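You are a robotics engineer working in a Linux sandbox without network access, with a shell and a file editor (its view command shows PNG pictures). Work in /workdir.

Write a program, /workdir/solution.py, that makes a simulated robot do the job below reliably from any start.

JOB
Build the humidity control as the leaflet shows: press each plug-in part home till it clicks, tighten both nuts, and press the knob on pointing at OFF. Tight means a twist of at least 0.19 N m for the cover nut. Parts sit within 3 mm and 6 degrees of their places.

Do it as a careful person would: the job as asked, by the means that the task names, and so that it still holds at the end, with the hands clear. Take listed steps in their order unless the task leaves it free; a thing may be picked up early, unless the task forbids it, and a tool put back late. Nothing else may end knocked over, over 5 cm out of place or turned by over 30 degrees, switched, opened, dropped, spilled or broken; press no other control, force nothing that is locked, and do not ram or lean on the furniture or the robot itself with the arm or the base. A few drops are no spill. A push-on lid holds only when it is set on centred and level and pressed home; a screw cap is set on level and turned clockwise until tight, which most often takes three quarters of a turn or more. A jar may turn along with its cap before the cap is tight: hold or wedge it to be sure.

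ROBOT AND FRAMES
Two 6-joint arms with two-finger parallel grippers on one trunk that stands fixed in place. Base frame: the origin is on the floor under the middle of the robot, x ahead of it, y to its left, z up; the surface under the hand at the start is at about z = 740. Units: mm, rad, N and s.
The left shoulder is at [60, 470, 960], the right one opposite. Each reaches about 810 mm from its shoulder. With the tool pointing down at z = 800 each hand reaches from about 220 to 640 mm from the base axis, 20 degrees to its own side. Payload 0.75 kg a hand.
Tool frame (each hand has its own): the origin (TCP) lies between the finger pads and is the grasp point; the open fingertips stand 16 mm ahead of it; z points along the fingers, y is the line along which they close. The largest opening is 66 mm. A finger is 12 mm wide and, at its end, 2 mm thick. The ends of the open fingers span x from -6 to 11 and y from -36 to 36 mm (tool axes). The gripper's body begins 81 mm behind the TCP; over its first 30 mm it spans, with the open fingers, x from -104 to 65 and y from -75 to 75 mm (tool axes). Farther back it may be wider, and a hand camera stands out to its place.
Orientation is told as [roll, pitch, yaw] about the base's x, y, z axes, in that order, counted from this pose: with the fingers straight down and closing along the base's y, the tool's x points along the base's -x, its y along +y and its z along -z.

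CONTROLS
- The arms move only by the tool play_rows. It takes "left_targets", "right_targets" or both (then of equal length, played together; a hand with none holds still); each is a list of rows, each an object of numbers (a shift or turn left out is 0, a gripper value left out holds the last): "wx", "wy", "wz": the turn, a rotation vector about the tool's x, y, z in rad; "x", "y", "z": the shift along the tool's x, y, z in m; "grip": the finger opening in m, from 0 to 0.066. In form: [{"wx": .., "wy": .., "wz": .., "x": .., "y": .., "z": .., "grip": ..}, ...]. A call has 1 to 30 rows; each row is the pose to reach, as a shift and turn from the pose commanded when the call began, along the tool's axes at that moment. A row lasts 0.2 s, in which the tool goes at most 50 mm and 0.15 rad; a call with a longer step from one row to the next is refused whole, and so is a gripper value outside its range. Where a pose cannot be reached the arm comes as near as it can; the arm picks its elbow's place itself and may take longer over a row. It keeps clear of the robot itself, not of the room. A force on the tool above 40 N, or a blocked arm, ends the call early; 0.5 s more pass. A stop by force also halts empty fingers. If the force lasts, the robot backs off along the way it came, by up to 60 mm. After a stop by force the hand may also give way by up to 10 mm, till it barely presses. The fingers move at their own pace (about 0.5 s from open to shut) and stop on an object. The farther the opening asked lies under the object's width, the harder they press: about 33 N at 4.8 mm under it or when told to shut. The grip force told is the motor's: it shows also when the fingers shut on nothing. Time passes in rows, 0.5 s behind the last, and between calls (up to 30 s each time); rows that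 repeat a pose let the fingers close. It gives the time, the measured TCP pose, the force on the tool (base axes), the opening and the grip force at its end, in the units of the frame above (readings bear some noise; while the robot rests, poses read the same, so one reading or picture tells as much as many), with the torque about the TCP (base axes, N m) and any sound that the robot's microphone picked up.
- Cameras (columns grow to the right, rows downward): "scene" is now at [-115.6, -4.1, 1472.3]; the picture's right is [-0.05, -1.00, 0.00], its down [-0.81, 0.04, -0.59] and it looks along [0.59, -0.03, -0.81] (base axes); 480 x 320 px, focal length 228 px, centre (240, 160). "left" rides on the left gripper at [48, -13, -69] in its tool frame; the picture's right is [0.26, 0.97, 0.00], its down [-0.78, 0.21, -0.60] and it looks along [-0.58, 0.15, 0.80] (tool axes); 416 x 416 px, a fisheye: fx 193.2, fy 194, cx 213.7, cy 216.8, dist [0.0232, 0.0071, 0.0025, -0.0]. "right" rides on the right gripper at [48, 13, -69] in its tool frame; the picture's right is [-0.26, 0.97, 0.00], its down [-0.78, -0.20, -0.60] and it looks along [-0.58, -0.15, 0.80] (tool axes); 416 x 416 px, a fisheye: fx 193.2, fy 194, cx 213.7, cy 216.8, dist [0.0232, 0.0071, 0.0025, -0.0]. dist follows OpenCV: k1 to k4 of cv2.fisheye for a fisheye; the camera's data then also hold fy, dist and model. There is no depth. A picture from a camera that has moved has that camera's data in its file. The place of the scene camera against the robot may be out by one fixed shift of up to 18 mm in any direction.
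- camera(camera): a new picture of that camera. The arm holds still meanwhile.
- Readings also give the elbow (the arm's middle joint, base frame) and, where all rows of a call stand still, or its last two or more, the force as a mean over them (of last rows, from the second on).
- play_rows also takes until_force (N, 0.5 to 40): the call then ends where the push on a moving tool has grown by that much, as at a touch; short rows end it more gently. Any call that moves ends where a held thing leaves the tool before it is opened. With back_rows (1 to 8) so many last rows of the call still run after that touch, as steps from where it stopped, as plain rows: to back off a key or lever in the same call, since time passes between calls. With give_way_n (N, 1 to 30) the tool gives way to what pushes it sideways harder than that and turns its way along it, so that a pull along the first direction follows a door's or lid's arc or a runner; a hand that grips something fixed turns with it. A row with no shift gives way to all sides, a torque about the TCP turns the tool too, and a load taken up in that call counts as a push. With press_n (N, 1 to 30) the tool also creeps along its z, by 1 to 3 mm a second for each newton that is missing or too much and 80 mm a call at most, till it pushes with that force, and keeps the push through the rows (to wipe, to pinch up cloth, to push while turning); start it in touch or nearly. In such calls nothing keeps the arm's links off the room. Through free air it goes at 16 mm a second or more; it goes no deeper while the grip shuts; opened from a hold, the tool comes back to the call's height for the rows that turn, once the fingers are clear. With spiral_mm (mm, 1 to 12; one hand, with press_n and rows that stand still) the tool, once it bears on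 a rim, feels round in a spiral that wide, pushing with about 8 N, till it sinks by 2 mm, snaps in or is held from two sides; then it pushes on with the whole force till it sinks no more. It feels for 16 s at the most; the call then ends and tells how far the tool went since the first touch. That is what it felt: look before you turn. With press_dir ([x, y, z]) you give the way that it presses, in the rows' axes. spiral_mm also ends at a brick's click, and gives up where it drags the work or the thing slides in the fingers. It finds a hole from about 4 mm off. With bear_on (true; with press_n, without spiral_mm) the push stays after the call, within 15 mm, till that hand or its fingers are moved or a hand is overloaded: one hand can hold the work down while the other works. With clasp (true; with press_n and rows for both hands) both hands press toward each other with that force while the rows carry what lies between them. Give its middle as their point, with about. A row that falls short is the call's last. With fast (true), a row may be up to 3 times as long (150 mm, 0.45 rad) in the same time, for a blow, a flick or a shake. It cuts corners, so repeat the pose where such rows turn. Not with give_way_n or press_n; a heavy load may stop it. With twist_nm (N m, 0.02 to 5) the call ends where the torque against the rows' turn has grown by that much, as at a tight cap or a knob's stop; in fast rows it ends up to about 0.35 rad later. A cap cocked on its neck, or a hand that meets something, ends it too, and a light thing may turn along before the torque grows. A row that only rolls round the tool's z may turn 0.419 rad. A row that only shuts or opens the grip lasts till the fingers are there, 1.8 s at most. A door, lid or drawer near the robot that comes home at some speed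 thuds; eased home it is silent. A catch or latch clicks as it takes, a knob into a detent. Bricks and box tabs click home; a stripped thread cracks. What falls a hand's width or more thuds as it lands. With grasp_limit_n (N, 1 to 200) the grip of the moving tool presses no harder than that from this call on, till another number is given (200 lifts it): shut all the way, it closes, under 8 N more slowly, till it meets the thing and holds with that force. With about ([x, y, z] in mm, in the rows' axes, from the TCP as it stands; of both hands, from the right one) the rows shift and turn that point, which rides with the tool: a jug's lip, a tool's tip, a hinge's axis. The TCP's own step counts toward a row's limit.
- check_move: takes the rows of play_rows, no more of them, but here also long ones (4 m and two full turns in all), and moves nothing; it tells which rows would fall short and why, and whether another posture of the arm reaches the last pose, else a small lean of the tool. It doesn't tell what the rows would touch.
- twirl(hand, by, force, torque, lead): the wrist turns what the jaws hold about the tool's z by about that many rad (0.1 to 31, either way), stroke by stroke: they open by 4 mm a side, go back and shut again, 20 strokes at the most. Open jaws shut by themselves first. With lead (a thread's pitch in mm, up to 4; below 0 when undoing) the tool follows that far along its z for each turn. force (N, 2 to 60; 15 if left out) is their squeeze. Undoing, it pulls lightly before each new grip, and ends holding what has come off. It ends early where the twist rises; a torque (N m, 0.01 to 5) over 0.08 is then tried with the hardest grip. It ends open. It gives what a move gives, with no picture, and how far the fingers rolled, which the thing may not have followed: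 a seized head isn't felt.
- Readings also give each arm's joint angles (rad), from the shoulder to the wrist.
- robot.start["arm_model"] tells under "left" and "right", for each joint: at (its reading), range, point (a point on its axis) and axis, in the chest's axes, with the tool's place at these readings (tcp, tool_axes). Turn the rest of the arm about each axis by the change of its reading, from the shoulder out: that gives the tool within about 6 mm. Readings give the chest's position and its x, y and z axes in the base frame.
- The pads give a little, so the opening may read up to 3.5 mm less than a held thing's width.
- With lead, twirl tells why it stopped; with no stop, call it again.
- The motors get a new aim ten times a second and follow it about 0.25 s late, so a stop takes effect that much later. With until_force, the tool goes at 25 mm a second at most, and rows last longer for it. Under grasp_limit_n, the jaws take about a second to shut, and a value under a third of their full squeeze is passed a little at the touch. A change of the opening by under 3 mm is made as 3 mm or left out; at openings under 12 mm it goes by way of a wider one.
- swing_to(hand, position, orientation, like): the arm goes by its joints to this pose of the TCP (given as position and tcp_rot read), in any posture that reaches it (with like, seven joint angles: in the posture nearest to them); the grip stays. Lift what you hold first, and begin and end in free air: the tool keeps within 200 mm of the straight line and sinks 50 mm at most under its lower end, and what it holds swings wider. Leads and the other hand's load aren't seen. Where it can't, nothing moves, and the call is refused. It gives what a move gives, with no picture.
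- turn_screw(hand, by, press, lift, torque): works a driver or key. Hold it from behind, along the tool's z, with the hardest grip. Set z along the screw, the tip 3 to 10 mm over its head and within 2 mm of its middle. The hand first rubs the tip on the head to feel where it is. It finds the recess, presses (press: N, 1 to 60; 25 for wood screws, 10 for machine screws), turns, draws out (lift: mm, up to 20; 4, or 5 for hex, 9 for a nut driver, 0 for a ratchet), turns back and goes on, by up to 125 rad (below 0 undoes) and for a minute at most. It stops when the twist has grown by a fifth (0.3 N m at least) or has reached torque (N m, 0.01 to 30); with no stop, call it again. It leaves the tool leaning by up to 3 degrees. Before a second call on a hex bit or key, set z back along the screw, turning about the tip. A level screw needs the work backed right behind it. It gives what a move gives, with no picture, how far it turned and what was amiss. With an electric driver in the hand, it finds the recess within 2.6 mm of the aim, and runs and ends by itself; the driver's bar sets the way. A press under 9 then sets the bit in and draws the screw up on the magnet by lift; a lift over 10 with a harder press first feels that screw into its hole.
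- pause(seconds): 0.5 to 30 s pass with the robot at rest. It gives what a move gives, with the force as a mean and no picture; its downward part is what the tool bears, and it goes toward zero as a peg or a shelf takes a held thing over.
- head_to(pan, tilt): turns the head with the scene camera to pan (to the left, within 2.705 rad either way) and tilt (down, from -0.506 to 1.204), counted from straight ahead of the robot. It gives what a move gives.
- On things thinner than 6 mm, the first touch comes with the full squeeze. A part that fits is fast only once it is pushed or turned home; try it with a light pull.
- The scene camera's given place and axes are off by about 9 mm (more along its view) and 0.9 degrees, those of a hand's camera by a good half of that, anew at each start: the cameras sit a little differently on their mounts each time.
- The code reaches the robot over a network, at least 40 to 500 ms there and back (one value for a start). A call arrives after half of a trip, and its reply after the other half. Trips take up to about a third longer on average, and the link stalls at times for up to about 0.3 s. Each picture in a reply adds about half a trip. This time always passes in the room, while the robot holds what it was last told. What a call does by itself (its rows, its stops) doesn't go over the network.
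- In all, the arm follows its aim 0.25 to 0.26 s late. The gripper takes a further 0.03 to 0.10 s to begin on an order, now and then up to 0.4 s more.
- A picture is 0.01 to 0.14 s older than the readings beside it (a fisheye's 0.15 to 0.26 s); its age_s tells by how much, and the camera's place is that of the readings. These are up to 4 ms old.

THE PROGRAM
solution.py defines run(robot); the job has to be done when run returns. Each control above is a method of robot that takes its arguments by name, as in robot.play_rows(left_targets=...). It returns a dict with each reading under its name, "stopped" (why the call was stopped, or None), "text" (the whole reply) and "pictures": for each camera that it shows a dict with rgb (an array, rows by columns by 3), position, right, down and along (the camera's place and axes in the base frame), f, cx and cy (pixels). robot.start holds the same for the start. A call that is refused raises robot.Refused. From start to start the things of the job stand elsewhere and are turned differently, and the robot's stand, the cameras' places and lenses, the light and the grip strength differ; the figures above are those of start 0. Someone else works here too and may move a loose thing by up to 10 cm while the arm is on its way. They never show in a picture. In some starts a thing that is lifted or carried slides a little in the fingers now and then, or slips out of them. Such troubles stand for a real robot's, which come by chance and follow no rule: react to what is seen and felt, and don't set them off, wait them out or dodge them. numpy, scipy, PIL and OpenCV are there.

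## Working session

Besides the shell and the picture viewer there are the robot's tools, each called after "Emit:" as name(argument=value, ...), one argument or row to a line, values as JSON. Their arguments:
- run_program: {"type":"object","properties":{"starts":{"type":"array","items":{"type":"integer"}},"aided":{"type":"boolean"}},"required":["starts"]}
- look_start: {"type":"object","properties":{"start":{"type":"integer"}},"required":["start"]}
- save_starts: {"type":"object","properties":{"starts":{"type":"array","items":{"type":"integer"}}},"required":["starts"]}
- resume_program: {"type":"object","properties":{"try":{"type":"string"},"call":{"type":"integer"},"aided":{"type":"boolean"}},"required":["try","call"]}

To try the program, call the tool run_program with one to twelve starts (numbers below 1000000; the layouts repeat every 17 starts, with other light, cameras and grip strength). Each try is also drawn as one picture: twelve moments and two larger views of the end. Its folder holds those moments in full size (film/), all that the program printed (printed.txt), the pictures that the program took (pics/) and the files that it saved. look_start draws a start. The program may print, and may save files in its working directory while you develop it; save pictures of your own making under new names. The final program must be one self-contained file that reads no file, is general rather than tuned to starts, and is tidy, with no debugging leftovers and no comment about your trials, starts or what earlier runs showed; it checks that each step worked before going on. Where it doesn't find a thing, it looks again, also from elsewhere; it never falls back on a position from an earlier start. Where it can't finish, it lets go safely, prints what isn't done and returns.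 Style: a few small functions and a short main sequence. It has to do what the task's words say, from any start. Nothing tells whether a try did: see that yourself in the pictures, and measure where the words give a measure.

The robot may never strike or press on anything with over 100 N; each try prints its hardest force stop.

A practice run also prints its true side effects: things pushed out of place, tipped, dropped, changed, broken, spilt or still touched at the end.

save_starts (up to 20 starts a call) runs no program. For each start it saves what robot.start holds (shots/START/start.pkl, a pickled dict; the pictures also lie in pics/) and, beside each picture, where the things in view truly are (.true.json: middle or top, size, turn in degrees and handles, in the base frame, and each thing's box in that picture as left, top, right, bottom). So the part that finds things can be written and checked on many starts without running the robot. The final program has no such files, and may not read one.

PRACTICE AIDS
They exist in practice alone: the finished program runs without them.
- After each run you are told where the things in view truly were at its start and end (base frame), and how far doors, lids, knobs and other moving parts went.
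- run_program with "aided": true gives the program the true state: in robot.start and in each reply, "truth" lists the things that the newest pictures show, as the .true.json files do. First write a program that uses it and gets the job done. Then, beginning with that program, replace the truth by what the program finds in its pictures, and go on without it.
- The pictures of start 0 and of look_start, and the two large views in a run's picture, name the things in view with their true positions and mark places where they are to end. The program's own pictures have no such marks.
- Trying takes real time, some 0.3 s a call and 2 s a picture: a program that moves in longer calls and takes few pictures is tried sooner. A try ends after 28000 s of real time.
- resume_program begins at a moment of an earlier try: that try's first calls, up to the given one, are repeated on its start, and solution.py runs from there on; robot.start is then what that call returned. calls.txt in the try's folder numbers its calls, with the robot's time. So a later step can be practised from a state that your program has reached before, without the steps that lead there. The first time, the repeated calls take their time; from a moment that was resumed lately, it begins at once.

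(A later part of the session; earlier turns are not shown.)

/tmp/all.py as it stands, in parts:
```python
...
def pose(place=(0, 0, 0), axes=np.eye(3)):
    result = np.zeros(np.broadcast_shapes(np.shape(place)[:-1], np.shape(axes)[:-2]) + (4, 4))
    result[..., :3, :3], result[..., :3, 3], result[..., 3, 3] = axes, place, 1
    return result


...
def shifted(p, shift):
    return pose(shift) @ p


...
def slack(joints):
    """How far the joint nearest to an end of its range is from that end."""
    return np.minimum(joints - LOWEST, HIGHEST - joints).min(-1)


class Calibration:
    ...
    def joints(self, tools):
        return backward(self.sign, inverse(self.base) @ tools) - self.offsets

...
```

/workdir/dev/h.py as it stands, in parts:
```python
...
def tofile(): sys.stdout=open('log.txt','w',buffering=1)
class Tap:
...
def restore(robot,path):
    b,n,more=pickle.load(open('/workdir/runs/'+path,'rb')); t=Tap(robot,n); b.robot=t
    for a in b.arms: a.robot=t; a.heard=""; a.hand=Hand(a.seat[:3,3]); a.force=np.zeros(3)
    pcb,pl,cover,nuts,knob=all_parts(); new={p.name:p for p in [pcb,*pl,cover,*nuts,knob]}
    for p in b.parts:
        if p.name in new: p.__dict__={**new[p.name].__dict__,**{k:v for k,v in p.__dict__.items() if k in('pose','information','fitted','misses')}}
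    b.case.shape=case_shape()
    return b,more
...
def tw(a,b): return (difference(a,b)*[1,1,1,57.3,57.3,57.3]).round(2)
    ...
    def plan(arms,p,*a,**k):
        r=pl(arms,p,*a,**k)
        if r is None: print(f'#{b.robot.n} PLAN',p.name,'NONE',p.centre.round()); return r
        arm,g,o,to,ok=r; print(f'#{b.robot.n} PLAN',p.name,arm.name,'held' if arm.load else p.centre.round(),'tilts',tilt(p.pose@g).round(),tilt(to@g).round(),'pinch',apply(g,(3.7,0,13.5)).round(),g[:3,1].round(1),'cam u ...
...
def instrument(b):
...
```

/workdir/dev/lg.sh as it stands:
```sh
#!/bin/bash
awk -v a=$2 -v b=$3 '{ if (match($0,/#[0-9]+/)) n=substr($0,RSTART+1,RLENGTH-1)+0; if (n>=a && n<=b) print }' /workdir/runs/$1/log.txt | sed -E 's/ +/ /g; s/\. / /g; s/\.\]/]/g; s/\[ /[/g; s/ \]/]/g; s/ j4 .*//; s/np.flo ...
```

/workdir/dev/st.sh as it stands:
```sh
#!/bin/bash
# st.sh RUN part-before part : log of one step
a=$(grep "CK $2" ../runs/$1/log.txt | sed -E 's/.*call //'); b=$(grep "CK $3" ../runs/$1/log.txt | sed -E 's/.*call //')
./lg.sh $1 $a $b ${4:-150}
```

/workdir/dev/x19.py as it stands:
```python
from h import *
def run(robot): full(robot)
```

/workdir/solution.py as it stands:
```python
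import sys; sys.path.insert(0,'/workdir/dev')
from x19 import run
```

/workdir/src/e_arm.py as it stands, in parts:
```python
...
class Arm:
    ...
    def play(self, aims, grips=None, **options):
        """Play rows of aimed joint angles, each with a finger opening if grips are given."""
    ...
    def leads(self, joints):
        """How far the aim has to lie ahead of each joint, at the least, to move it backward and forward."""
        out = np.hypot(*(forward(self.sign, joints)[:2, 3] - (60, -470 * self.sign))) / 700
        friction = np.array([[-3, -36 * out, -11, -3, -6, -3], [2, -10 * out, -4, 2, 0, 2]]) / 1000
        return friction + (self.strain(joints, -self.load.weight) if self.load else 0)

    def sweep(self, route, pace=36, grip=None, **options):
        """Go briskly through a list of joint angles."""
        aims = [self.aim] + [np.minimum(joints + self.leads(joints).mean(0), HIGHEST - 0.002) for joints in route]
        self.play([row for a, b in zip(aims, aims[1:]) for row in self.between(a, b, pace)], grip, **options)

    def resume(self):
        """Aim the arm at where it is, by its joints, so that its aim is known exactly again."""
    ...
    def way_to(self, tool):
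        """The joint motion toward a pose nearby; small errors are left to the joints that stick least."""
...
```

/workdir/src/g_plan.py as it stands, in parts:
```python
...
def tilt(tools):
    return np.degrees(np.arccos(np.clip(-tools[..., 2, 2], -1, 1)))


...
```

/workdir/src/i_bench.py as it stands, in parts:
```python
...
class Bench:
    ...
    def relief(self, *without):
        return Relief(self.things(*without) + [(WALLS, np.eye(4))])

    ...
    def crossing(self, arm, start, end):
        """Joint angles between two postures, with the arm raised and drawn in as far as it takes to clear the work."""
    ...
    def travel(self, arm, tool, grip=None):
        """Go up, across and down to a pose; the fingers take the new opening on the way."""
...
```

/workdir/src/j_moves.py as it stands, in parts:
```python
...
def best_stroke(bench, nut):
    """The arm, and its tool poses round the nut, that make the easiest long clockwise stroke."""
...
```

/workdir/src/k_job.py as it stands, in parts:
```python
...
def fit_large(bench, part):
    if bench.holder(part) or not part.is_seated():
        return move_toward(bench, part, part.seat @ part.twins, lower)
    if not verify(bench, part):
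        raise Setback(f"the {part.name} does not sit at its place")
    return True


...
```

View /workdir/v/a.png

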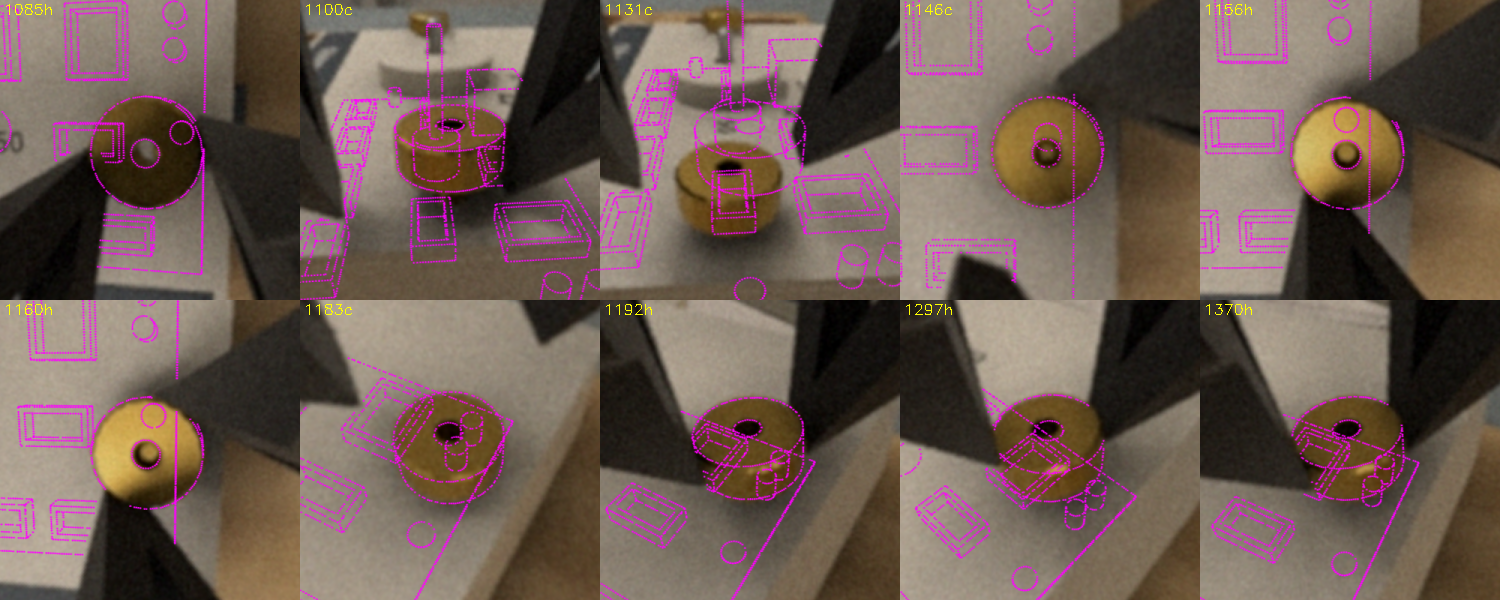

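```bash
cd /workdir/dev; export OMP_NUM_THREADS=1 OPENBLAS_NUM_THREADS=1; ./lg.sh 038_start105 180 228 125 | grep -v "push 0"; cat > t65.py <<'EOF'
from h import *
R=type('R',(),dict(start=None,Refused=Exception))()
for st in (113,105,107,109,104,12):
  b,_=restore(R,f'038_start{st}/ck_right_nut.pkl')
  for nut in b.nuts:
    nut.pose=nut.seat; arm,arc=best_stroke(b,nut); q=arm.model.joints(arc)
    print(st,nut.name,arm.name,len(arc),'tilt',tilt(arc[0]).round(),'cam',arc[0][2,0].round(1),q[0],q[len(q)//2],q[-1],slack(q).min().round(2))
EOF
python t65.py
```

```text
 #183 confirm purple fuse ((0.73), (0.46)) True [-0.2 -0.4 -0.4 -0.2 0.4 0.6]
 #187 settled in 1 [-0.2 0.1 0.6 0 0 -0.1]
 #188 grip [0] 8.0 moved [0.4 -0.1 -0.2]
 #191 hold [0.72 0.82] True [2.6 0.6 5 1.9 6.8 0.7] drift [0 -0 -0.4]
#191 PLAN purple fuse left held tilts 40.0 33.0 pinch [1 3 17] [-1 0 0] cam up 0.5 o 17 sl 0.02 True
 #195 hold [0.8 0.81] True [-0 -0.2 0.1 0.2 0.3 -0.1] drift [0.3 -0.2 -0.4]
 #196 settled in 1 [-0.4 -0.3 -1.7 0.1 0.2 0.2]
 #196 settled in 0 [-0.4 -0.3 -1.7 0.1 0.2 0.2]
 #197 settled in 1 [-0.3 -0.4 -0.1 0.1 0.1 0.1]
 #198 hold [0.77 0.78] True [-0 -0.1 -0.5 0 -0.5 0.1] drift [0.2 -0.1 -0.5]
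 #202 settled in 4 [-0.5 0.8 -1.5 0.3 0.6 -0.2]
 #203 push 3 [-6 3 3] went [0.2 0.5 -5.4 0.3 -0.3 -0.2] at [42.4 61.6 16.7]
 #204 push 3 [-10 6 7] went [0.2 -0.1 -0 -0 0.1 -0.1] at [42.6 61.5 16.6]
 #205 push 9 [1 -1 10] went [-0.3 0.2 0 0 -0.1 -0.1] at [42.3 61.8 16.6]
 #206 push 19 [10 -7 13] went [-0.8 0.4 -0.1 0.1 -0.2 -0.2] at [41.6 62.2 16.5]
 #207 push 34 [15 -11 16] went [-0.4 0.4 0.2 0.4 -0.8 -0.4] at [41.4 62.8 16.5]
 #208 push 41 [10 -9 20] went [-0.4 0.1 0.2 0.5 -1 -0.7] at [41.3 63.2 16.6]
 #210 grip [13.8] 13.8 moved [0.1 0.8 -0.6]
 #222 settled in 4 [1.1 -1.2 3.8 0.1 -0.4 -0.3]
 #223 push 9 [-3 2 13] went [-0.3 -0 -0.1 -0 0.2 0.1] at [47 58.2 48.3]
 #224 push 16 [0 -1 21] went [0.1 0.1 -0 0 -0 -0.1] at [47.1 58.2 48.3]
 #225 push 23 [-1 1 26] went [-0 0.2 0.1 0.1 0 0] at [47 58.4 48.3]
 #226 push 32 [4 -4 35] went [-0.1 0.4 0.1 0.2 -0 -0.2] at [46.9 58.9 48.4]
purple fuse: the purple fuse did not click
113 left nut left 16 tilt 30.0 cam -0.5 [ 0.8   1.02  0.76 -0.53  1.11  0.98] [ 0.67  0.86  1.06 -0.    0.74 -0.2 ] [ 0.55  1.05  0.7   0.39  1.16 -1.15] 0.18
113 right nut right 22 tilt 30.0 cam -0.5 [ 0.49  1.15  0.49  0.48  1.4  -1.36] [ 0.65  0.79  1.19 -0.04  0.65  0.03] [ 0.8   1.08  0.64 -0.55  1.29  1.34] 0.07
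105 left nut left 16 tilt 25.0 cam -0.4 [ 0.77  1.04  0.68 -0.4   1.19  1.04] [ 0.66  0.9   0.96  0.01  0.89 -0.04] [ 0.56  1.07  0.63  0.33  1.23 -0.94] 0.15
105 right nut right 22 tilt 35.0 cam -0.6 [ 0.47  1.15  0.54  0.55  1.38 -1.5 ] [ 0.66  0.76  1.29 -0.07  0.51 -0.05] [ 0.83  1.06  0.7  -0.67  1.26  1.33] 0.08
107 left nut left 16 tilt 25.0 cam -0.4 [ 0.78  1.06  0.65 -0.42  1.2   0.91] [ 0.67  0.91  0.95 -0.02  0.89 -0.16] [ 0.57  1.08  0.61  0.3   1.24 -1.06] 0.14
107 right nut right 22 tilt 30.0 cam -0.5 [ 0.47  1.13  0.53  0.52  1.37 -1.39] [0.63 0.78 1.21 0.   0.63 0.  ] [ 0.79  1.05  0.68 -0.51  1.26  1.32] 0.09
109 left nut left 22 tilt 20.0 cam -0.3 [ 0.7   1.06  0.63 -0.35  1.38  1.3 ] [ 0.59  0.83  1.06  0.    0.93 -0.03] [ 0.49  1.04  0.66  0.32  1.35 -1.24] 0.17
109 right nut right 16 tilt 30.0 cam -0.5 [ 0.59  1.08  0.64  0.42  1.11 -0.98] [ 0.72  0.89  1.   -0.09  0.72  0.16] [ 0.83  1.1   0.59 -0.48  1.15  1.09] 0.12
104 left nut left 16 tilt 40.0 cam -0.6 [ 0.88  1.11  0.64 -0.65  1.08  1.21] [ 0.71  0.86  1.13  0.04  0.47 -0.05] [ 0.56  1.06  0.74  0.67  0.99 -1.19] 0.11
104 right nut right 22 tilt 20.0 cam -0.3 [ 0.47  0.98  0.77  0.29  1.31 -1.31] [ 0.59  0.79  1.14 -0.07  0.89  0.05] [ 0.69  0.98  0.79 -0.39  1.3   1.27] 0.24
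12 left nut left 46 tilt 5.0 cam -0.1 [ 0.66  0.96  0.78 -0.02  1.44  2.34] [ 0.63  0.83  1.02  0.05  1.18 -0.11] [ 0.62  0.96  0.77  0.1   1.45 -2.43] 0.26
12 right nut right 22 tilt 25.0 cam -0.4 [ 0.61  1.05  0.66  0.47  1.3  -1.34] [0.75 0.78 1.18 0.02 0.73 0.04] [ 0.87  1.01  0.74 -0.39  1.24  1.31] 0.18
```

```bash
cd /workdir/dev; export OMP_NUM_THREADS=1 OPENBLAS_NUM_THREADS=1; ./st.sh 038_start111 grey_plug cover 125 | grep -v "push 0" | head -100
```

```text
#946 PLAN cover right [85 -268 31] tilts 30.0 30.0 pinch [0 0 57] [0.5 -0.9 -0] cam up 0.5 o 58 sl 0.21 True
 #951 confirm cover ((0.98), None) True [-0 -0.3 -0.4 0.2 0.2 0.1]
 #959 settled in 5 [2.1 -2.1 -0.6 -0 -0.1 -0.5]
 #960 grip [0] 47.4 moved [-0.3 -0.3 0.2]
 #963 hold [0.94 0.94] True [-1 0 -0.1 -0 -0 0.2] drift [-1.1 0.9 0.2]
#963 PLAN cover right held tilts 29.0 30.0 pinch [-2 -1 56] [0.5 -0.9 0] cam up 0.5 o 56 sl 0.22 True
 #965 hold [0.93 0.93] True [-0 0.1 -0 0 0 -0] drift [-0.8 1 0.1]
 #967 hold [0.94 0.94] True [0 -0 0 -0 -0 -0] drift [-1.5 0.6 0.2]
 #969 hold [0.94 0.94] True [-0 0 -0 0.1 -0 0] drift [-0.8 -0.2 -0.5]
 #971 hold [0.92 0.92] True [0 -0 0 -0 0 0] drift [-0.5 -0.3 0.2]
 #973 hold [0.92 0.92] True [0.1 -0.1 0.1 -0 0.1 -0] drift [-0.5 0 0.2]
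 #975 hold [0.94 0.94] True [-0 0 -0 -0 -0 -0] drift [-0.3 0.1 0.3]
 #976 settled in 1 [-0.8 -0.8 0.2 -0.5 0.4 -0.2]
 #978 settled in 2 [0.3 0.3 -1.8 -0.2 0 0]
 #979 hold [0.95 0.94] True [-0 0 -0 0 -0 0] drift [-0.6 0.6 0.6]
 #982 settled in 3 [-0.2 0.1 -1.7 0 0.2 0]
 #983 hold [0.95 0.95] True [-0 -0 -0 -0 -0 -0] drift [-0.3 0.3 0.3]
 #986 settled in 3 [1.3 2.5 -0.9 0.6 -0.6 0.3]
 #987 hold [0.95 0.95] True [-0 0 0 -0 0 0] drift [-0.3 0.1 0.4]
 #990 settled in 3 [0.7 -1.8 -7.7 -0.8 0.3 0.1]
 #991 hold [0.95 0.95] True [0 -0 -0 0 -0 0] drift [-0.2 0.3 0.3]
 #994 settled in 3 [0.3 1.8 1.4 0.3 -0.3 0.2]
 #995 hold [0.95 0.95] True [-0 0 0 -0 0 -0] drift [-0.2 0.2 0.4]
 #998 settled in 3 [2.8 1.6 -0.1 0.4 -0.4 0.1]
 #999 hold [0.96 0.96] True [0 -0 -0 -0 -0 -0] drift [-0.4 0.6 0.1]
 #1002 settled in 3 [-2 -1.2 -8.2 -0.6 0.5 0.2]
 #1005 settled in 3 [-1.5 -1 -6.6 -0.6 0.7 0]
 #1008 settled in 3 [1 1.1 2.7 0.1 -0.3 -0.1]
 #1011 row 3 : the force on the tool passed its limit at 43 N (the readings are from after the stop) {} None
cover: the right arm was stopped: stopped in row 3 : the force on the tool passed its limit at 43 N (the readings are from af
 #1015 hold [0.95 0.95] True [-1.1 0.1 -0.7 -0 -1.1 -0] drift [-0.3 0.4 0.2]
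#1015 PLAN cover right held tilts 30.0 31.0 pinch [-2 -1 56] [0.5 -0.9 0] cam up 0.5 o 56 sl 0.23 True
 #1017 hold [0.95 0.95] True [0.4 -0 0.3 -0 0.5 -0] drift [-0.2 0.1 0.4]
 #1019 hold [0.93 0.93] True [0 -0 -0 0 0 0] drift [-0.3 -0.1 0.2]
 #1021 hold [0.95 0.95] True [0 -0 0 0 0 0] drift [-0.7 0.3 0.1]
 #1023 hold [0.95 0.95] False [-0 0.1 -0 0 -0 -0] drift [-0.2 0 0]
 #1025 hold [0.94 0.94] True [0 -0 0 0 -0 -0] drift [-0.3 -0.6 -0.5]
 #1027 hold [0.93 0.93] True [0 -0 0.1 -0 0.1 0] drift [-0.4 0.4 0.9]
 #1030 settled in 3 [1.4 0.4 0.3 0.5 -0.3 0.1]
 #1032 settled in 2 [-0 0.5 -0.3 0.2 -0.2 0.1]
 #1033 hold [0.94 0.94] True [-0 0 -0 0 -0 0] drift [-0.3 0.2 0.4]
 #1036 settled in 3 [-1.1 -2.2 -9.6 -1.3 0.8 -0.2]
 #1037 hold [0.95 0.95] True [-0 0 -0 0 -0 0] drift [-0.2 0.1 0.7]
 #1040 settled in 3 [-0.4 0.2 -5.8 -0.4 0.1 0.1]
 #1041 hold [0.94 0.94] True [0 -0 0 -0 0 -0] drift [-0.5 0.1 0.2]
 #1044 settled in 3 [0.7 -0.9 -1.8 0.2 0.1 0]
 #1045 hold [0.95 0.95] True [0 -0 0 -0 0 -0] drift [-0.6 -0.2 -0.7]
 #1048 settled in 3 [0.6 -0.4 -0.9 0.1 -0.1 0.1]
 #1049 hold [0.95 0.95] True [0 -0 0 0 0 -0] drift [-0.8 0.5 0.2]
 #1052 settled in 3 [-0.9 -0 -1.4 -0.2 0.3 -0.1]
 #1053 hold [0.95 0.95] True [0 -0 -0 -0 -0 0] drift [-1 1 0.3]
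 #1056 settled in 3 [-0.8 -1.1 -6 -0.5 0.2 -0]
 #1059 settled in 3 [1.1 1.5 -2.3 0 0 -0.1]
 #1062 settled in 3 [0.5 0.4 1.4 -0.3 -0.5 0.7]
 #1065 settled in 3 [2.1 1.5 10 0.3 -1.2 0.5]
 #1066 row 3 : it sank and bears again, or is held from two sides {'the right went': [-3.9, -3.8, -11.2]} [2.52, 3.7, 11.69]
 #1067 seek (3,) {} went [-4.3 -4.1 -10.3 4.2 2.9 0.1] load at [40.8 2.8 8.7]
 #1068 push 3 [0 1 5] went [0.1 0.1 -0.3 -0.1 -0.3 -0] at [41.3 2.8 8.4]
cover: the cover did not go down
 #1073 hold [0.94 0.94] True [0.6 4.3 2.4 -3.8 0.1 -1.3] drift [-0.5 0.6 -0]
#1073 PLAN cover right held tilts 32.0 31.0 pinch [-3 -2 58] [0.5 -0.9 -0.1] cam up 0.5 o 56 sl 0.47 [40 -260 0]
 #1075 hold [0.25 0.91] True [13.1 -0.2 6 -0 13.8 0.4] drift [-0.3 0.1 -0]
cover: the cover slid in the fingers
 #1079 hold [0.91 0.91] True [-0.1 0 -0 -0 -0.1 -0] drift [-0.6 -0.2 0]
#1079 PLAN cover right held tilts 31.0 17.0 pinch [-3 -2 59] [0.5 -0.9 -0.1] cam up 0.3 o 56 sl 0.54 [40 -260 0]
 #1081 hold [0.9 0.9] True [-0.1 0 -0 0 -0.1 0] drift [-0.6 -0.3 -0]
 #1083 hold [0.91 0.91] True [-0.1 -0 0 0 -0.1 -0] drift [-0.8 -0.1 0]
 #1085 hold [0.87 0.87] True [-0 0 -0 0 -0 0] drift [-0.5 -0 -0.1]
 #1087 hold [0.91 0.91] True [-0 -0 -0 0 0 -0] drift [-0.4 0.2 -0.1]
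 #1089 hold [0.93 0.93] True [-0 -0 -0 0 0 0] drift [-0.6 0.6 0.4]
 #1091 hold [0.92 0.92] True [-0 0 0 -0 0 -0] drift [-0.4 0.6 0.7]
 #1092 settled in 1 [0.2 0.9 0 0 -0.2 0.2]
 #1093 hold [0.94 0.94] True [0 -0 -0 0 -0 0] drift [-0.9 0.2 0.3]
 #1094 settled in 1 [0.2 0.7 -2 -0.1 -0.2 0.4]
 #1097 settled in 3 [-2 -1.9 -2.6 -0.4 0.6 0.2]
 #1099 grip [57.4] 57.5 moved [2.1 -0.1 0.7]
 #1103 confirm cover ((0.97), None) True [1.6 -0 -0.6 -0.1 0.1 0.2]
#1103 PLAN cover right [42 -260 31] tilts 30.0 30.0 pinch [0 0 57] [0.9 -0.5 -0] cam up 0.5 o 58 sl 0.23 True
 #1107 confirm cover ((0.98), None) True [-0.3 -0.1 -0.1 -0 0 -0]
 #1113 settled in 3 [-0.2 1 -0.7 0.1 0 0]
 #1114 grip [0] 47.4 moved [-0.5 -1.1 0.2]
 #1117 hold [0.95 0.95] True [-0.8 -0.1 0.1 0.2 0.2 -0] drift [-0.6 0.2 0.2]
#1117 PLAN cover right held tilts 29.0 30.0 pinch [0 0 56] [0.9 -0.5 0] cam up 0.5 o 56 sl 0.23 True
 #1119 hold [0.95 0.95] True [0 -0 -0 0 -0 0] drift [-0.5 0.5 0.3]
 #1121 hold [0.94 0.95] True [-0 0 0 -0 0 0] drift [-0.6 -0.2 0.3]
 #1123 hold [0.93 0.93] True [0 0 -0 -0 0 0] drift [0.3 -0.4 0.8]
 #1125 hold [0.93 0.94] True [0 -0.1 0 0.1 -0.1 0] drift [-0.2 0.6 0.4]
 #1127 hold [0.95 0.95] True [-0 0 0 -0 0 -0] drift [-0.5 0.4 0.6]
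 #1129 hold [0.95 0.95] True [-0 0 0 -0 -0 -0] drift [-0.1 0.3 0.7]
 #1130 settled in 1 [-0.5 0.5 0.1 -0 -0.4 -0.2]
 #1130 settled in 0 [-0.5 0.5 0.1 -0 -0.4 -0.2]
 #1131 hold [0.95 0.95] True [-0 0 -0 -0 0 -0] drift [-0.3 0.4 0.5]
 #1132 settled in 1 [0.1 -0.8 -0.2 0.2 0 -0.2]
 #1133 hold [0.95 0.95] True [0 -0 0 0 -0 0] drift [-0.5 0.5 0.4]
 #1136 settled in 3 [0.1 1.2 1.7 0.4 -0.4 -0.2]
 #1137 hold [0.95 0.95] True [0 -0 0 0 0 0] drift [-0.5 0.4 0.5]
 #1138 settled in 1 [0.2 0.3 3 0.3 -0.3 -0.1]
 #1139 hold [0.95 0.95] True [-0 0 -0 -0 -0 -0] drift [-0.3 0.6 0.5]
 #1140 settled in 1 [0.8 -0.2 -0.7 -0.1 -0 0.1]
 #1141 hold [0.95 0.95] True [0 0 0 -0 -0 -0] drift [-0.4 0.5 0.3]
```

```bash
cd /workdir/dev; cat > x23.py <<'EOF'
from h import *
def run(robot):
    tofile(); b,_=restore(robot,'038_start111/ck_grey_plug.pkl'); instrument(b)
    old=N.Arm.step
    def step(self,tool,*a,**k):
        q0=self.joints; way=self.way_to(tool); l0=self.aim-self.joints; old(self,tool,*a,**k); L=self.leads(self.joints); r=lambda v:(v*1e3).round().astype(int)
        print('    way',r(way)[:5],'moved',r(self.joints-q0)[:5],'lead',r(self.aim-self.joints)[:5],'band',r(L[0])[1:5],r(L[1])[1:5],'z',tw(self.tool,tool)[2].round(1))
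    N.Arm.step=step
    for _ in range(2):
        try: N.fit_large(b,b.cover)
        except Setback as e: print(e)
EOF
sed -i 's/from x[0-9]* import/from x23 import/' ../solution.py; grep "CK grey_plug" ../runs/038_start111/log.txt
```

```text
TIME 1636 CK grey_plug call 946
```

Emit:
resume_program(
  try="038_start111",
  call=946,
)

```text
start 111: the program ran to its end; ended at 1751 s after 62 calls; force stops 3, the hardest at 41 N; side effects: hs cover is still touched; picture: runs/039_start111/film.png
truly, at the start (base frame, mm): circuit board middle [540.0, 295.0, 796.0], turned -90.0 degrees; control cover middle [555.0, -228.0, 783.0], turned 2.0 degrees; plug-in relay middle [420.0, 406.0, 763.0], turned 19.0 degrees; plug-in relay middle [428.0, 245.0, 763.0], turned -111.0 degrees; purple fuse middle [426.0, 54.0, 756.0], turned 89.0 degrees; red fuse middle [344.0, 377.0, 756.0], turned 84.0 degrees; humidity sensor middle [356.0, 161.0, 759.0], turned 45.0 degrees; green terminal plug middle [316.0, -157.0, 758.0], turned 73.0 degrees; orange terminal plug middle [343.0, -46.0, 758.0], turned -15.0 degrees; blue terminal plug middle [321.0, -258.0, 758.0], turned -12.0 degrees; grey terminal plug middle [400.0, -109.0, 758.0], turned 177.0 degrees; cover nut middle [514.0, -362.0, 747.0], turned -167.0 degrees; cover nut middle [311.0, -314.0, 758.0], turned -155.0 degrees; control knob middle [365.0, 17.0, 762.0], turned 101.0 degrees; control kit board middle [470.0, 40.0, 750.0], turned -90.0 degrees; control case middle [515.0, 40.0, 787.0], turned -90.0 degrees
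truly, at the end (base frame, mm): circuit board middle [516.0, 40.0, 800.0], turned -90.0 degrees; control cover middle [518.0, 41.0, 805.0], turned -90.0 degrees; plug-in relay middle [552.0, -12.0, 786.0], turned 91.0 degrees; plug-in relay middle [552.0, 35.0, 786.0], turned 90.0 degrees; purple fuse middle [514.0, 99.0, 781.0], turned 90.0 degrees; red fuse middle [514.0, 70.0, 780.0], turned 90.0 degrees; humidity sensor middle [513.0, -8.0, 784.0], turned 90.0 degrees; green terminal plug middle [473.0, 100.0, 781.0], turned 91.0 degrees; orange terminal plug middle [473.0, 60.0, 781.0], turned -90.0 degrees; blue terminal plug middle [473.0, 19.0, 781.0], turned 89.0 degrees; grey terminal plug middle [473.0, -20.0, 781.0], turned 89.0 degrees; cover nut middle [312.0, -315.0, 758.0], turned -155.0 degrees; control knob middle [366.0, 16.0, 762.0], turned 101.0 degrees; control case middle [516.0, 39.0, 787.0], turned -90.0 degrees; control kit board middle [471.0, 39.0, 750.0], turned -90.0 degrees; humidity control leaflet middle [820.0, 31.0, 873.0], turned -92.0 degrees
```

```bash
cd /workdir/dev; grep -E "way|row|stopped" ../runs/039_start111/log.txt | sed -E 's/ +/ /g; s/\[ /[/g' | cut -c1-150 | head -50
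```

```text
 way [1 31 5 7 -24] moved [0 40 -3 4 -30] lead [0 -16 5 10 0] band [-29 -11 -3 -6] [-8 -4 2 0] z -2.7
 way [-4 15 17 6 -16] moved [-6 28 15 6 -21] lead [-1 -21 9 10 -1] band [-28 -11 -3 -6] [-8 -4 2 0] z -7.0
 way [2 2 2 0 -5] moved [0 15 0 3 -12] lead [3 -21 11 7 1] band [-28 -11 -3 -6] [-8 -4 2 0] z -6.4
 way [1 -2 2 -2 -1] moved [0 1 2 -6 5] lead [5 -31 11 1 -5] band [-28 -11 -3 -6] [-8 -4 2 0] z -1.5
 way [2 2 2 4 -11] moved [0 5 -2 1 -8] lead [7 -11 15 5 -9] band [-28 -11 -3 -6] [-8 -4 2 0] z -0.8
 way [2 -2 3 3 -3] moved [-1 0 2 4 0] lead [9 -31 16 5 -12] band [-28 -11 -3 -6] [-8 -4 2 0] z -0.7
 way [2 -2 2 1 -3] moved [0 -4 7 1 -6] lead [11 -29 11 4 -9] band [-28 -11 -3 -6] [-8 -4 2 0] z -0.6
 way [2 -2 0 0 -2] moved [0 -1 2 0 -3] lead [13 -30 9 4 -8] band [-28 -11 -3 -6] [-8 -4 2 0] z -0.7
 way [0 -18 -6 -1 21] moved [8 -1 -15 -3 15] lead [5 -50 -4 4 7] band [-34 -13 0 -5] [-13 -6 5 1] z -7.0
 way [0 -27 -15 -1 37] moved [0 -16 -20 -4 36] lead [5 -61 -8 2 7] band [-34 -13 0 -5] [-13 -6 5 1] z -5.1
 way [4 2 4 -1 9] moved [2 7 18 -4 3] lead [4 -21 -8 0 3] band [-41 -14 -4 -9] [-16 -7 1 -3] z -8.0
 way [3 -3 1 -1 -2] moved [3 -7 36 -4 -23] lead [5 -37 -24 -2 12] band [-41 -14 -4 -9] [-16 -7 1 -3] z -8.5
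 way [0 -10 -3 0 -5] moved [2 -5 4 0 -30] lead [3 -46 -31 -2 16] band [-41 -14 -4 -9] [-16 -7 1 -3] z -4.1
 way [-2 -8 -1 -1 20] moved [-5 -9 3 -2 13] lead [0 -46 -35 -3 23] band [-41 -14 -4 -9] [-16 -7 1 -3] z -0.6
 way [2 -1 0 1 3] moved [0 -1 0 2 3] lead [5 -46 -35 0 23] band [-41 -14 -4 -9] [-16 -7 1 -3] z -0.6
 way [3 -1 0 0 0] moved [2 -1 0 0 2] lead [5 -46 -36 0 22] band [-41 -14 -4 -9] [-16 -7 1 -3] z 0.1
 way [2 5 11 -4 -8] moved [2 12 18 -6 -21] lead [5 -23 -14 -3 4] band [-41 -14 -4 -9] [-16 -7 1 -3] z -6.0
 way [-1 -11 3 0 5] moved [1 -1 -3 -2 15] lead [4 -52 -1 -1 -6] band [-41 -14 -4 -9] [-16 -7 1 -3] z -5.5
 way [-1 -9 3 2 -7] moved [-4 -10 25 2 -27] lead [0 -51 -24 1 11] band [-41 -14 -4 -9] [-16 -7 1 -3] z -6.6
 way [3 2 8 -5 -4] moved [1 -1 21 -4 -23] lead [4 -13 -19 -6 10] band [-41 -14 -4 -9] [-16 -7 1 -3] z -1.6
 way [2 -4 1 -2 7] moved [0 1 13 -4 8] lead [6 -46 -19 -4 8] band [-41 -14 -4 -9] [-16 -7 1 -3] z -7.8
 way [2 -11 2 -1 -14] moved [4 -2 11 -7 -31] lead [4 -55 -16 2 9] band [-41 -14 -4 -9] [-16 -7 1 -3] z -7.6
 way [0 0 6 0 4] moved [2 -10 19 -4 0] lead [4 -53 -12 -1 4] band [-41 -14 -4 -9] [-16 -7 1 -3] z 2.2
 way [-2 3 2 1 -9] moved [-3 11 -1 0 -16] lead [-2 -24 -4 0 -2] band [-41 -14 -4 -9] [-16 -7 1 -3] z -3.4
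 way [1 -8 3 1 7] moved [-1 2 -17 4 12] lead [4 -51 16 -3 -7] band [-41 -14 -4 -9] [-16 -7 1 -3] z 1.0
 way [3 -7 49 -9 -31] moved [1 -8 81 -10 -47] lead [6 -59 1 -7 2] band [-41 -14 -4 -9] [-16 -7 1 -3] z -10.5
 way [1 -12 -3 -3 -10] moved [4 -7 -5 -8 -21] lead [4 -64 -13 -1 2] band [-41 -14 -4 -9] [-16 -7 1 -3] z -1.7
 way [-2 -5 1 3 12] moved [-1 -12 2 0 1] lead [-4 -57 -14 4 12] band [-41 -14 -4 -9] [-16 -7 1 -3] z 5.7
 way [5 -40 19 3 63] moved [6 -28 24 0 58] lead [2 -53 -4 4 2] band [-41 -14 -4 -9] [-16 -7 1 -3] z -9.2
 way [0 -13 -1 2 1] moved [0 -11 -10 8 12] lead [1 -56 -6 -2 -10] band [-41 -14 -4 -9] [-16 -7 1 -3] z 0.3
 way [1 8 26 -14 -32] moved [1 11 25 -9 -35] lead [3 -19 8 -13 -13] band [-41 -14 -4 -9] [-16 -7 1 -3] z -1.8
 way [0 8 13 -11 -20] moved [0 12 19 -19 -27] lead [2 -20 1 -5 -6] band [-41 -14 -4 -9] [-16 -7 1 -3] z -4.3
 way [0 -7 0 4 1] moved [1 0 6 1 -1] lead [1 -48 -5 4 -4] band [-41 -14 -4 -9] [-16 -7 1 -3] z -6.6
 way [-2 -8 -3 4 -1] moved [-1 -2 0 6 -7] lead [-4 -54 -18 2 -3] band [-41 -14 -4 -9] [-16 -7 1 -3] z -5.2
 way [-1 8 2 -5 -11] moved [-2 0 16 -9 -23] lead [-3 -8 -21 0 3] band [-41 -14 -4 -9] [-16 -7 1 -3] z 1.1
 way [1 20 -3 -3 -13] moved [-1 4 -2 -2 -5] lead [-1 9 -22 -6 -17] band [-41 -14 -4 -9] [-16 -7 1 -3] z 10.0
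 #1008 row 3 (right hand): the force on the tool passed its limit at 41 N (the readings are from after the stop) {} None
the right arm was stopped: stopped in row 3 (right hand): the force on the tool passed its limit at 41 N (the readings are from after the stop); the c
```

```bash
cd /workdir/dev; export OMP_NUM_THREADS=1 OPENBLAS_NUM_THREADS=1; grep -n "passed its limit" ../runs/038_start111/log.txt | cut -c1-90; cat > t66.py <<'EOF'
from h import *
R=type('R',(),dict(start=None,Refused=Exception))()
b,_=restore(R,'038_start111/ck_grey_plug.pkl'); p=b.cover
arm,g,o,to,ok=plan(b.arms,p,b.relief(p),p.seat@p.twins)
print(arm.name,arm.model.offsets,arm.model.joints(p.pose@g))
for h in (0,30,60,90): print(h,arm.model.joints(shifted(to,h*Z)@g))
EOF
python t66.py; grep -E "way|row|stopped|hold|PLAN|settled" ../runs/039_start111/log.txt | sed -E 's/ +/ /g; s/\[ /[/g; s/band.*z/z/; s/hold .*drift/hold/' | cut -c1-120 | sed -n '62,100p'
```

```text
305:   #596 row 3 (left hand): the force on the tool passed its limit at 40 N (the reading
306:grey plug: the left arm was stopped: stopped in row 3 (left hand): the force on the to
475:   #857 row 5 (left hand): the force on the tool passed its limit at 40 N (the reading
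560:   #1011 row 3 (right hand): the force on the tool passed its limit at 43 N (the readi
561:cover: the right arm was stopped: stopped in row 3 (right hand): the force on the tool
right [ 0.   -0.   -0.    0.01  0.03  0.05] [0.27 0.97 0.9  0.49 1.41 1.13]
0 [ 0.91  1.01  0.79 -0.27  0.83 -2.69]
30 [ 0.91  0.98  0.76 -0.25  0.9  -2.71]
60 [ 0.91  0.96  0.7  -0.24  0.98 -2.73]
90 [ 0.91  0.95  0.61 -0.23  1.07 -2.76]
 way [1 20 -3 -3 -13] moved [-1 4 -2 -2 -5] lead [-1 9 -22 -6 -17] z 10.0
 #1008 row 3 (right hand): the force on the tool passed its limit at 41 N (the readings are from after the stop) {} None
the right arm was stopped: stopped in row 3 (right hand): the force on the tool passed its limit at 41 N (the readings a
```

```bash
cd /workdir/dev; cat > x23.py <<'EOF'
from h import *
def run(robot):
    tofile(); b,_=restore(robot,'038_start111/ck_grey_plug.pkl'); p=b.cover; r=lambda v:(v*1e3).round().astype(int)
    arm,g,o,to,ok=plan(b.arms,p,b.relief(p),p.seat@p.twins)
    def pr(t): print(t,'q',r(arm.joints),'aim',r(arm.aim),'lead',r(arm.aim-arm.joints))
    pr('start'); b.travel(arm,shifted(to,94*Z)@g,58); pr('there')
    for k in range(2): arm.play([arm.aim]*2); pr('still')
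    q=arm.aim.copy(); arm.resume(); pr('resumed')
    for k in range(2): arm.play([arm.aim]*2); pr('still')
    for j in (2,4,1):
        for d in (10,10,10,-10,-10,-10,-10,-10,-10,10,10,10):
            a=arm.aim.copy(); a[j]+=d/1000; arm.play([a]); pr(f'j{j} {d}')
    print(arm.reply['text'])
EOF
```

```text
(no output)
```

Emit:
resume_program(
  try="038_start111",
  call=946,
)

```text
start 111: the program ran to its end; ended at 1697 s after 46 calls; force stops 0; side effects: none; picture: runs/040_start111/film.png
truly, at the start (base frame, mm): circuit board middle [540.0, 295.0, 796.0], turned -90.0 degrees; control cover middle [555.0, -228.0, 783.0], turned 2.0 degrees; plug-in relay middle [420.0, 406.0, 763.0], turned 19.0 degrees; plug-in relay middle [428.0, 245.0, 763.0], turned -111.0 degrees; purple fuse middle [426.0, 54.0, 756.0], turned 89.0 degrees; red fuse middle [344.0, 377.0, 756.0], turned 84.0 degrees; humidity sensor middle [356.0, 161.0, 759.0], turned 45.0 degrees; green terminal plug middle [316.0, -157.0, 758.0], turned 73.0 degrees; orange terminal plug middle [343.0, -46.0, 758.0], turned -15.0 degrees; blue terminal plug middle [321.0, -258.0, 758.0], turned -12.0 degrees; grey terminal plug middle [400.0, -109.0, 758.0], turned 177.0 degrees; cover nut middle [514.0, -362.0, 747.0], turned -167.0 degrees; cover nut middle [311.0, -314.0, 758.0], turned -155.0 degrees; control knob middle [365.0, 17.0, 762.0], turned 101.0 degrees; control kit board middle [470.0, 40.0, 750.0], turned -90.0 degrees; control case middle [515.0, 40.0, 787.0], turned -90.0 degrees
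truly, at the end (base frame, mm): circuit board middle [516.0, 39.0, 800.0], turned -90.0 degrees; control cover middle [556.0, -229.0, 783.0], turned 2.0 degrees; plug-in relay middle [552.0, -13.0, 786.0], turned 91.0 degrees; plug-in relay middle [552.0, 34.0, 786.0], turned 90.0 degrees; purple fuse middle [514.0, 98.0, 781.0], turned 90.0 degrees; red fuse middle [514.0, 69.0, 780.0], turned 90.0 degrees; humidity sensor middle [512.0, -9.0, 784.0], turned 90.0 degrees; green terminal plug middle [473.0, 99.0, 781.0], turned 91.0 degrees; orange terminal plug middle [473.0, 59.0, 781.0], turned -90.0 degrees; blue terminal plug middle [473.0, 18.0, 781.0], turned 89.0 degrees; grey terminal plug middle [473.0, -21.0, 781.0], turned 89.0 degrees; cover nut middle [312.0, -315.0, 758.0], turned -155.0 degrees; control knob middle [366.0, 16.0, 762.0], turned 101.0 degrees; control case middle [516.0, 38.0, 787.0], turned -90.0 degrees; control kit board middle [471.0, 39.0, 750.0], turned -90.0 degrees; humidity control leaflet middle [820.0, 31.0, 873.0], turned -92.0 degrees
```

```bash
cd /workdir/dev; sed -E 's/ +/ /g; s/\[ /[/g; s/ aim \[[^]]*\]//' ../runs/040_start111/log.txt | cut -c1-110 | head -43; tail -22 ../runs/040_start111/log.txt | grep -v "^j" | cut -c1-200
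```

```text
start q [1 -560 2261 -2 1433 0] lead [-2 -16 -8 2 14 -1]
there q [912 950 609 -229 1056 -2759] lead [1 -20 -9 -4 1 -3]
still q [913 951 606 -230 1058 -2759] lead [1 -22 -6 -3 0 -3]
still q [912 951 606 -230 1058 -2759] lead [1 -22 -6 -3 -1 -3]
resumed q [913 951 607 -234 1058 -2759] lead [-1 -22 -9 3 -4 -1]
still q [913 951 613 -234 1051 -2759] lead [-1 -22 -14 3 4 -1]
still q [913 951 613 -234 1051 -2759] lead [-1 -22 -14 3 4 -1]
j2 10 q [913 951 613 -232 1052 -2759] lead [-1 -22 -4 1 3 -1]
j2 10 q [913 951 619 -229 1057 -2759] lead [-1 -22 0 -2 -2 0]
j2 10 q [913 952 648 -234 1047 -2756] lead [-1 -23 -19 3 8 -4]
j2 -10 q [913 951 628 -230 1054 -2759] lead [-1 -22 -10 0 1 0]
j2 -10 q [912 950 613 -227 1063 -2763] lead [0 -21 -5 -4 -8 3]
j2 -10 q [912 950 606 -225 1061 -2763] lead [0 -21 -8 -6 -6 3]
j2 -10 q [911 950 605 -227 1056 -2763] lead [1 -21 -16 -4 -1 3]
j2 -10 q [912 950 588 -229 1061 -2761] lead [0 -20 -10 -2 -6 2]
j2 -10 q [912 949 572 -228 1058 -2763] lead [0 -20 -4 -2 -3 3]
j2 10 q [912 950 581 -230 1054 -2763] lead [0 -20 -3 -1 1 3]
j2 10 q [912 950 587 -229 1063 -2763] lead [0 -20 2 -2 -9 3]
j2 10 q [911 951 604 -232 1054 -2759] lead [1 -22 -5 1 1 0]
j4 10 q [911 950 608 -230 1061 -2759] lead [1 -21 -10 -1 4 0]
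j4 10 q [911 951 609 -229 1068 -2761] lead [1 -22 -10 -2 7 1]
j4 10 q [912 950 615 -229 1078 -2761] lead [0 -21 -16 -2 7 1]
j4 -10 q [911 950 611 -232 1077 -2758] lead [1 -21 -12 1 -2 -2]
j4 -10 q [912 949 602 -230 1073 -2759] lead [0 -20 -4 -1 -8 0]
j4 -10 q [912 949 592 -229 1072 -2759] lead [0 -20 6 -2 -18 0]
j4 -10 q [911 951 609 -230 1044 -2758] lead [0 -22 -10 -1 1 -2]
j4 -10 q [912 950 590 -229 1051 -2759] lead [0 -20 8 -2 -16 0]
j4 -10 q [912 951 593 -230 1037 -2763] lead [0 -22 5 -1 -12 4]
j4 10 q [912 951 609 -230 1030 -2763] lead [0 -21 -10 -1 5 3]
j4 10 q [912 950 607 -230 1048 -2758] lead [0 -21 -9 -1 -3 -2]
j4 10 q [912 951 599 -229 1058 -2758] lead [0 -22 0 -2 -3 -2]
j1 10 q [911 956 595 -232 1063 -2758] lead [1 -17 4 1 -8 -2]
j1 10 q [912 964 601 -232 1057 -2754] lead [0 -15 -2 1 -2 -5]
j1 10 q [911 964 620 -229 1042 -2759] lead [1 -5 -21 -2 12 0]
j1 -10 q [911 968 614 -232 1047 -2759] lead [1 -19 -15 1 8 -1]
j1 -10 q [912 967 618 -232 1056 -2758] lead [0 -28 -20 1 -1 -1]
j1 -10 q [912 964 617 -232 1049 -2756] lead [0 -35 -18 1 6 -3]
j1 -10 q [912 963 609 -234 1058 -2756] lead [0 -44 -11 3 -3 -4]
j1 -10 q [913 961 592 -229 1068 -2761] lead [-1 -52 6 -2 -13 1]
j1 -10 q [912 950 593 -225 1065 -2763] lead [0 -51 6 -6 -10 3]
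j1 10 q [912 945 603 -230 1055 -2759] lead [0 -36 -4 -1 0 0]
j1 10 q [912 944 607 -232 1051 -2756] lead [0 -25 -9 1 4 -4]
j1 10 q [912 945 607 -229 1059 -2761] lead [0 -16 -9 -2 -4 1]
time: 1696.7
left_position: [247.3, 470.6, 1007.4]
left_tcp_rot: [0.002, -0.01, 0.0]
left_contact_force: [0.8, -0.5, -0.5]
left_wrist_torque: [-0.03, 0.0, -0.01]
left_opening: 32.8
left_gripper_force: 0.0
left_joint angles: [-0.002, -0.572, 0.0, 2.267, -0.002, 1.436, -0.002]
left_elbow: [-51.9, 470.2, 1244.0]
right_position: [507.0, 42.6, 925.3]
right_tcp_rot: [0.033, 0.571, -2.543]
right_contact_force: [-5.1, -6.6, -1.1]
right_wrist_torque: [0.04, 0.05, 0.0]
right_opening: 57.8
right_gripper_force: 0.0
right_joint angles: [0.913, 0.944, 0.0, 0.607, -0.229, 1.059, -2.761]
right_elbow: [230.1, -250.1, 1088.0]
right joints allow a turn about the tool's z of: [5.76, -0.175]
chest position: [0.1, -0.0, 959.9]
chest axes: [[1.0, 0.0, 0.0], [0.0, 1.0, 0.0], [0.0, 0.0, 1.0]]
head pan, tilt: [0.148, 1.019]
stops so far: 2, the hardest at 40 N
```

```bash
cd /workdir/dev; cat > x23.py <<'EOF'
from h import *
def run(robot):
    tofile(); b,_=restore(robot,'038_start111/ck_grey_plug.pkl'); arm=b.arms[1]; r=lambda v:(v*1e3).round().astype(int)
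    for q in [(.91,.85,.61,-.23,1.06,-2.76),(.91,.85,.61,-.23,1.06,-2.4),(.91,.85,.61,-.23,1.06,-1.5),(.91,.85,.61,-.23,1.06,.38),(.91,.85,.61,-.23,1.06,2.76),(.91,.75,.9,-.23,1.06,2.76),(.91,.9,.48,-.23,1.06,0),(.49,.95,.49,.48,1.4,-1.36),(.27,.8,.9,.49,1.41,1.13)]:
        arm.sweep(b.crossing(arm,arm.joints,np.array(q))); L=[]
        for d in (10,10,-10,-10,-10,-10,10,10):
            a=arm.aim.copy(); a[4]+=d/1000; arm.play([a]); L.append(arm.aim-arm.joints)
        L=np.array(L); print(q,'elbow',r(L[:,2]),'wrist',r(L[:,4]),'mean',r(L.mean(0)))
EOF
```

```text
(no output)
```

Emit:
resume_program(
  try="038_start111",
  call=946,
)

```text
start 111: the program ran to its end; ended at 1747 s after 82 calls; force stops 0; side effects: none; picture: runs/041_start111/film.png
truly, at the start (base frame, mm): circuit board middle [540.0, 295.0, 796.0], turned -90.0 degrees; control cover middle [555.0, -228.0, 783.0], turned 2.0 degrees; plug-in relay middle [420.0, 406.0, 763.0], turned 19.0 degrees; plug-in relay middle [428.0, 245.0, 763.0], turned -111.0 degrees; purple fuse middle [426.0, 54.0, 756.0], turned 89.0 degrees; red fuse middle [344.0, 377.0, 756.0], turned 84.0 degrees; humidity sensor middle [356.0, 161.0, 759.0], turned 45.0 degrees; green terminal plug middle [316.0, -157.0, 758.0], turned 73.0 degrees; orange terminal plug middle [343.0, -46.0, 758.0], turned -15.0 degrees; blue terminal plug middle [321.0, -258.0, 758.0], turned -12.0 degrees; grey terminal plug middle [400.0, -109.0, 758.0], turned 177.0 degrees; cover nut middle [514.0, -362.0, 747.0], turned -167.0 degrees; cover nut middle [311.0, -314.0, 758.0], turned -155.0 degrees; control knob middle [365.0, 17.0, 762.0], turned 101.0 degrees; control kit board middle [470.0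, 40.0, 750.0], turned -90.0 degrees; control case middle [515.0, 40.0, 787.0], turned -90.0 degrees
truly, at the end (base frame, mm): circuit board middle [516.0, 39.0, 800.0], turned -90.0 degrees; control cover middle [556.0, -229.0, 783.0], turned 2.0 degrees; plug-in relay middle [552.0, -13.0, 786.0], turned 91.0 degrees; plug-in relay middle [552.0, 34.0, 786.0], turned 90.0 degrees; purple fuse middle [514.0, 98.0, 781.0], turned 90.0 degrees; red fuse middle [514.0, 69.0, 780.0], turned 90.0 degrees; humidity sensor middle [512.0, -9.0, 784.0], turned 90.0 degrees; green terminal plug middle [473.0, 99.0, 781.0], turned 91.0 degrees; orange terminal plug middle [473.0, 59.0, 781.0], turned -90.0 degrees; blue terminal plug middle [473.0, 18.0, 781.0], turned 89.0 degrees; grey terminal plug middle [473.0, -21.0, 781.0], turned 89.0 degrees; cover nut middle [514.0, -362.0, 747.0], turned -167.0 degrees; cover nut middle [312.0, -315.0, 758.0], turned -155.0 degrees; control knob middle [366.0, 16.0, 762.0], turned 101.0 degrees; control kit board middle [471.0, 39.0, 750.0], turned -90.0 degrees; control case middle [516.0, 38.0, 787.0], turned -90.0 degrees
```

```bash
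cd /workdir/dev; sed -E 's/ +/ /g; s/\[ /[/g' ../runs/041_start111/log.txt | cut -c1-170
```

```text
(0.91, 0.85, 0.61, -0.23, 1.06, -2.76) elbow [-44 -44 -23 -12 -14 -19 -29 -25] wrist [29 28 8 8 9 7 14 20] mean [3 -15 -26 0 15 -2]
(0.91, 0.85, 0.61, -0.23, 1.06, -2.4) elbow [-25 1 -1 -21 -21 -19 -19 -19] wrist [20 -3 -1 15 5 11 13 15] mean [3 -24 -15 -1 9 3]
(0.91, 0.85, 0.61, -0.23, 1.06, -1.5) elbow [-11 -11 -7 -19 -7 -5 -14 -21] wrist [4 11 4 12 -2 0 12 15] mean [2 -28 -12 0 7 -1]
(0.91, 0.85, 0.61, -0.23, 1.06, 0.38) elbow [-10 -9 -8 2 2 -13 -22 -29] wrist [2 11 -3 -2 -7 10 18 21] mean [3 -30 -11 -4 6 1]
(0.91, 0.85, 0.61, -0.23, 1.06, 2.76) elbow [-24 -24 -14 -14 -16 -18 -25 -19] wrist [20 16 3 1 11 12 23 10] mean [3 -31 -19 -2 12 -2]
(0.91, 0.75, 0.9, -0.23, 1.06, 2.76) elbow [-7 -7 -7 0 -7 -8 -10 -10] wrist [25 23 9 5 13 7 18 26] mean [-3 -30 -7 -3 16 -15]
(0.91, 0.9, 0.48, -0.23, 1.06, 0) elbow [-30 -42 -41 -41 -19 -13 -33 -9] wrist [11 16 13 20 2 -1 20 3] mean [1 -16 -29 -1 10 -1]
(0.49, 0.95, 0.49, 0.48, 1.4, -1.36) elbow [14 -2 5 -13 -23 -41 -34 -25] wrist [-3 7 0 6 10 23 20 16] mean [0 -34 -15 5 10 6]
(0.27, 0.8, 0.9, 0.49, 1.41, 1.13) elbow [-5 -6 -6 -3 -2 -1 -2 -13] wrist [9 7 -2 -5 -7 -9 6 12] mean [-2 -43 -5 7 1 1]
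```

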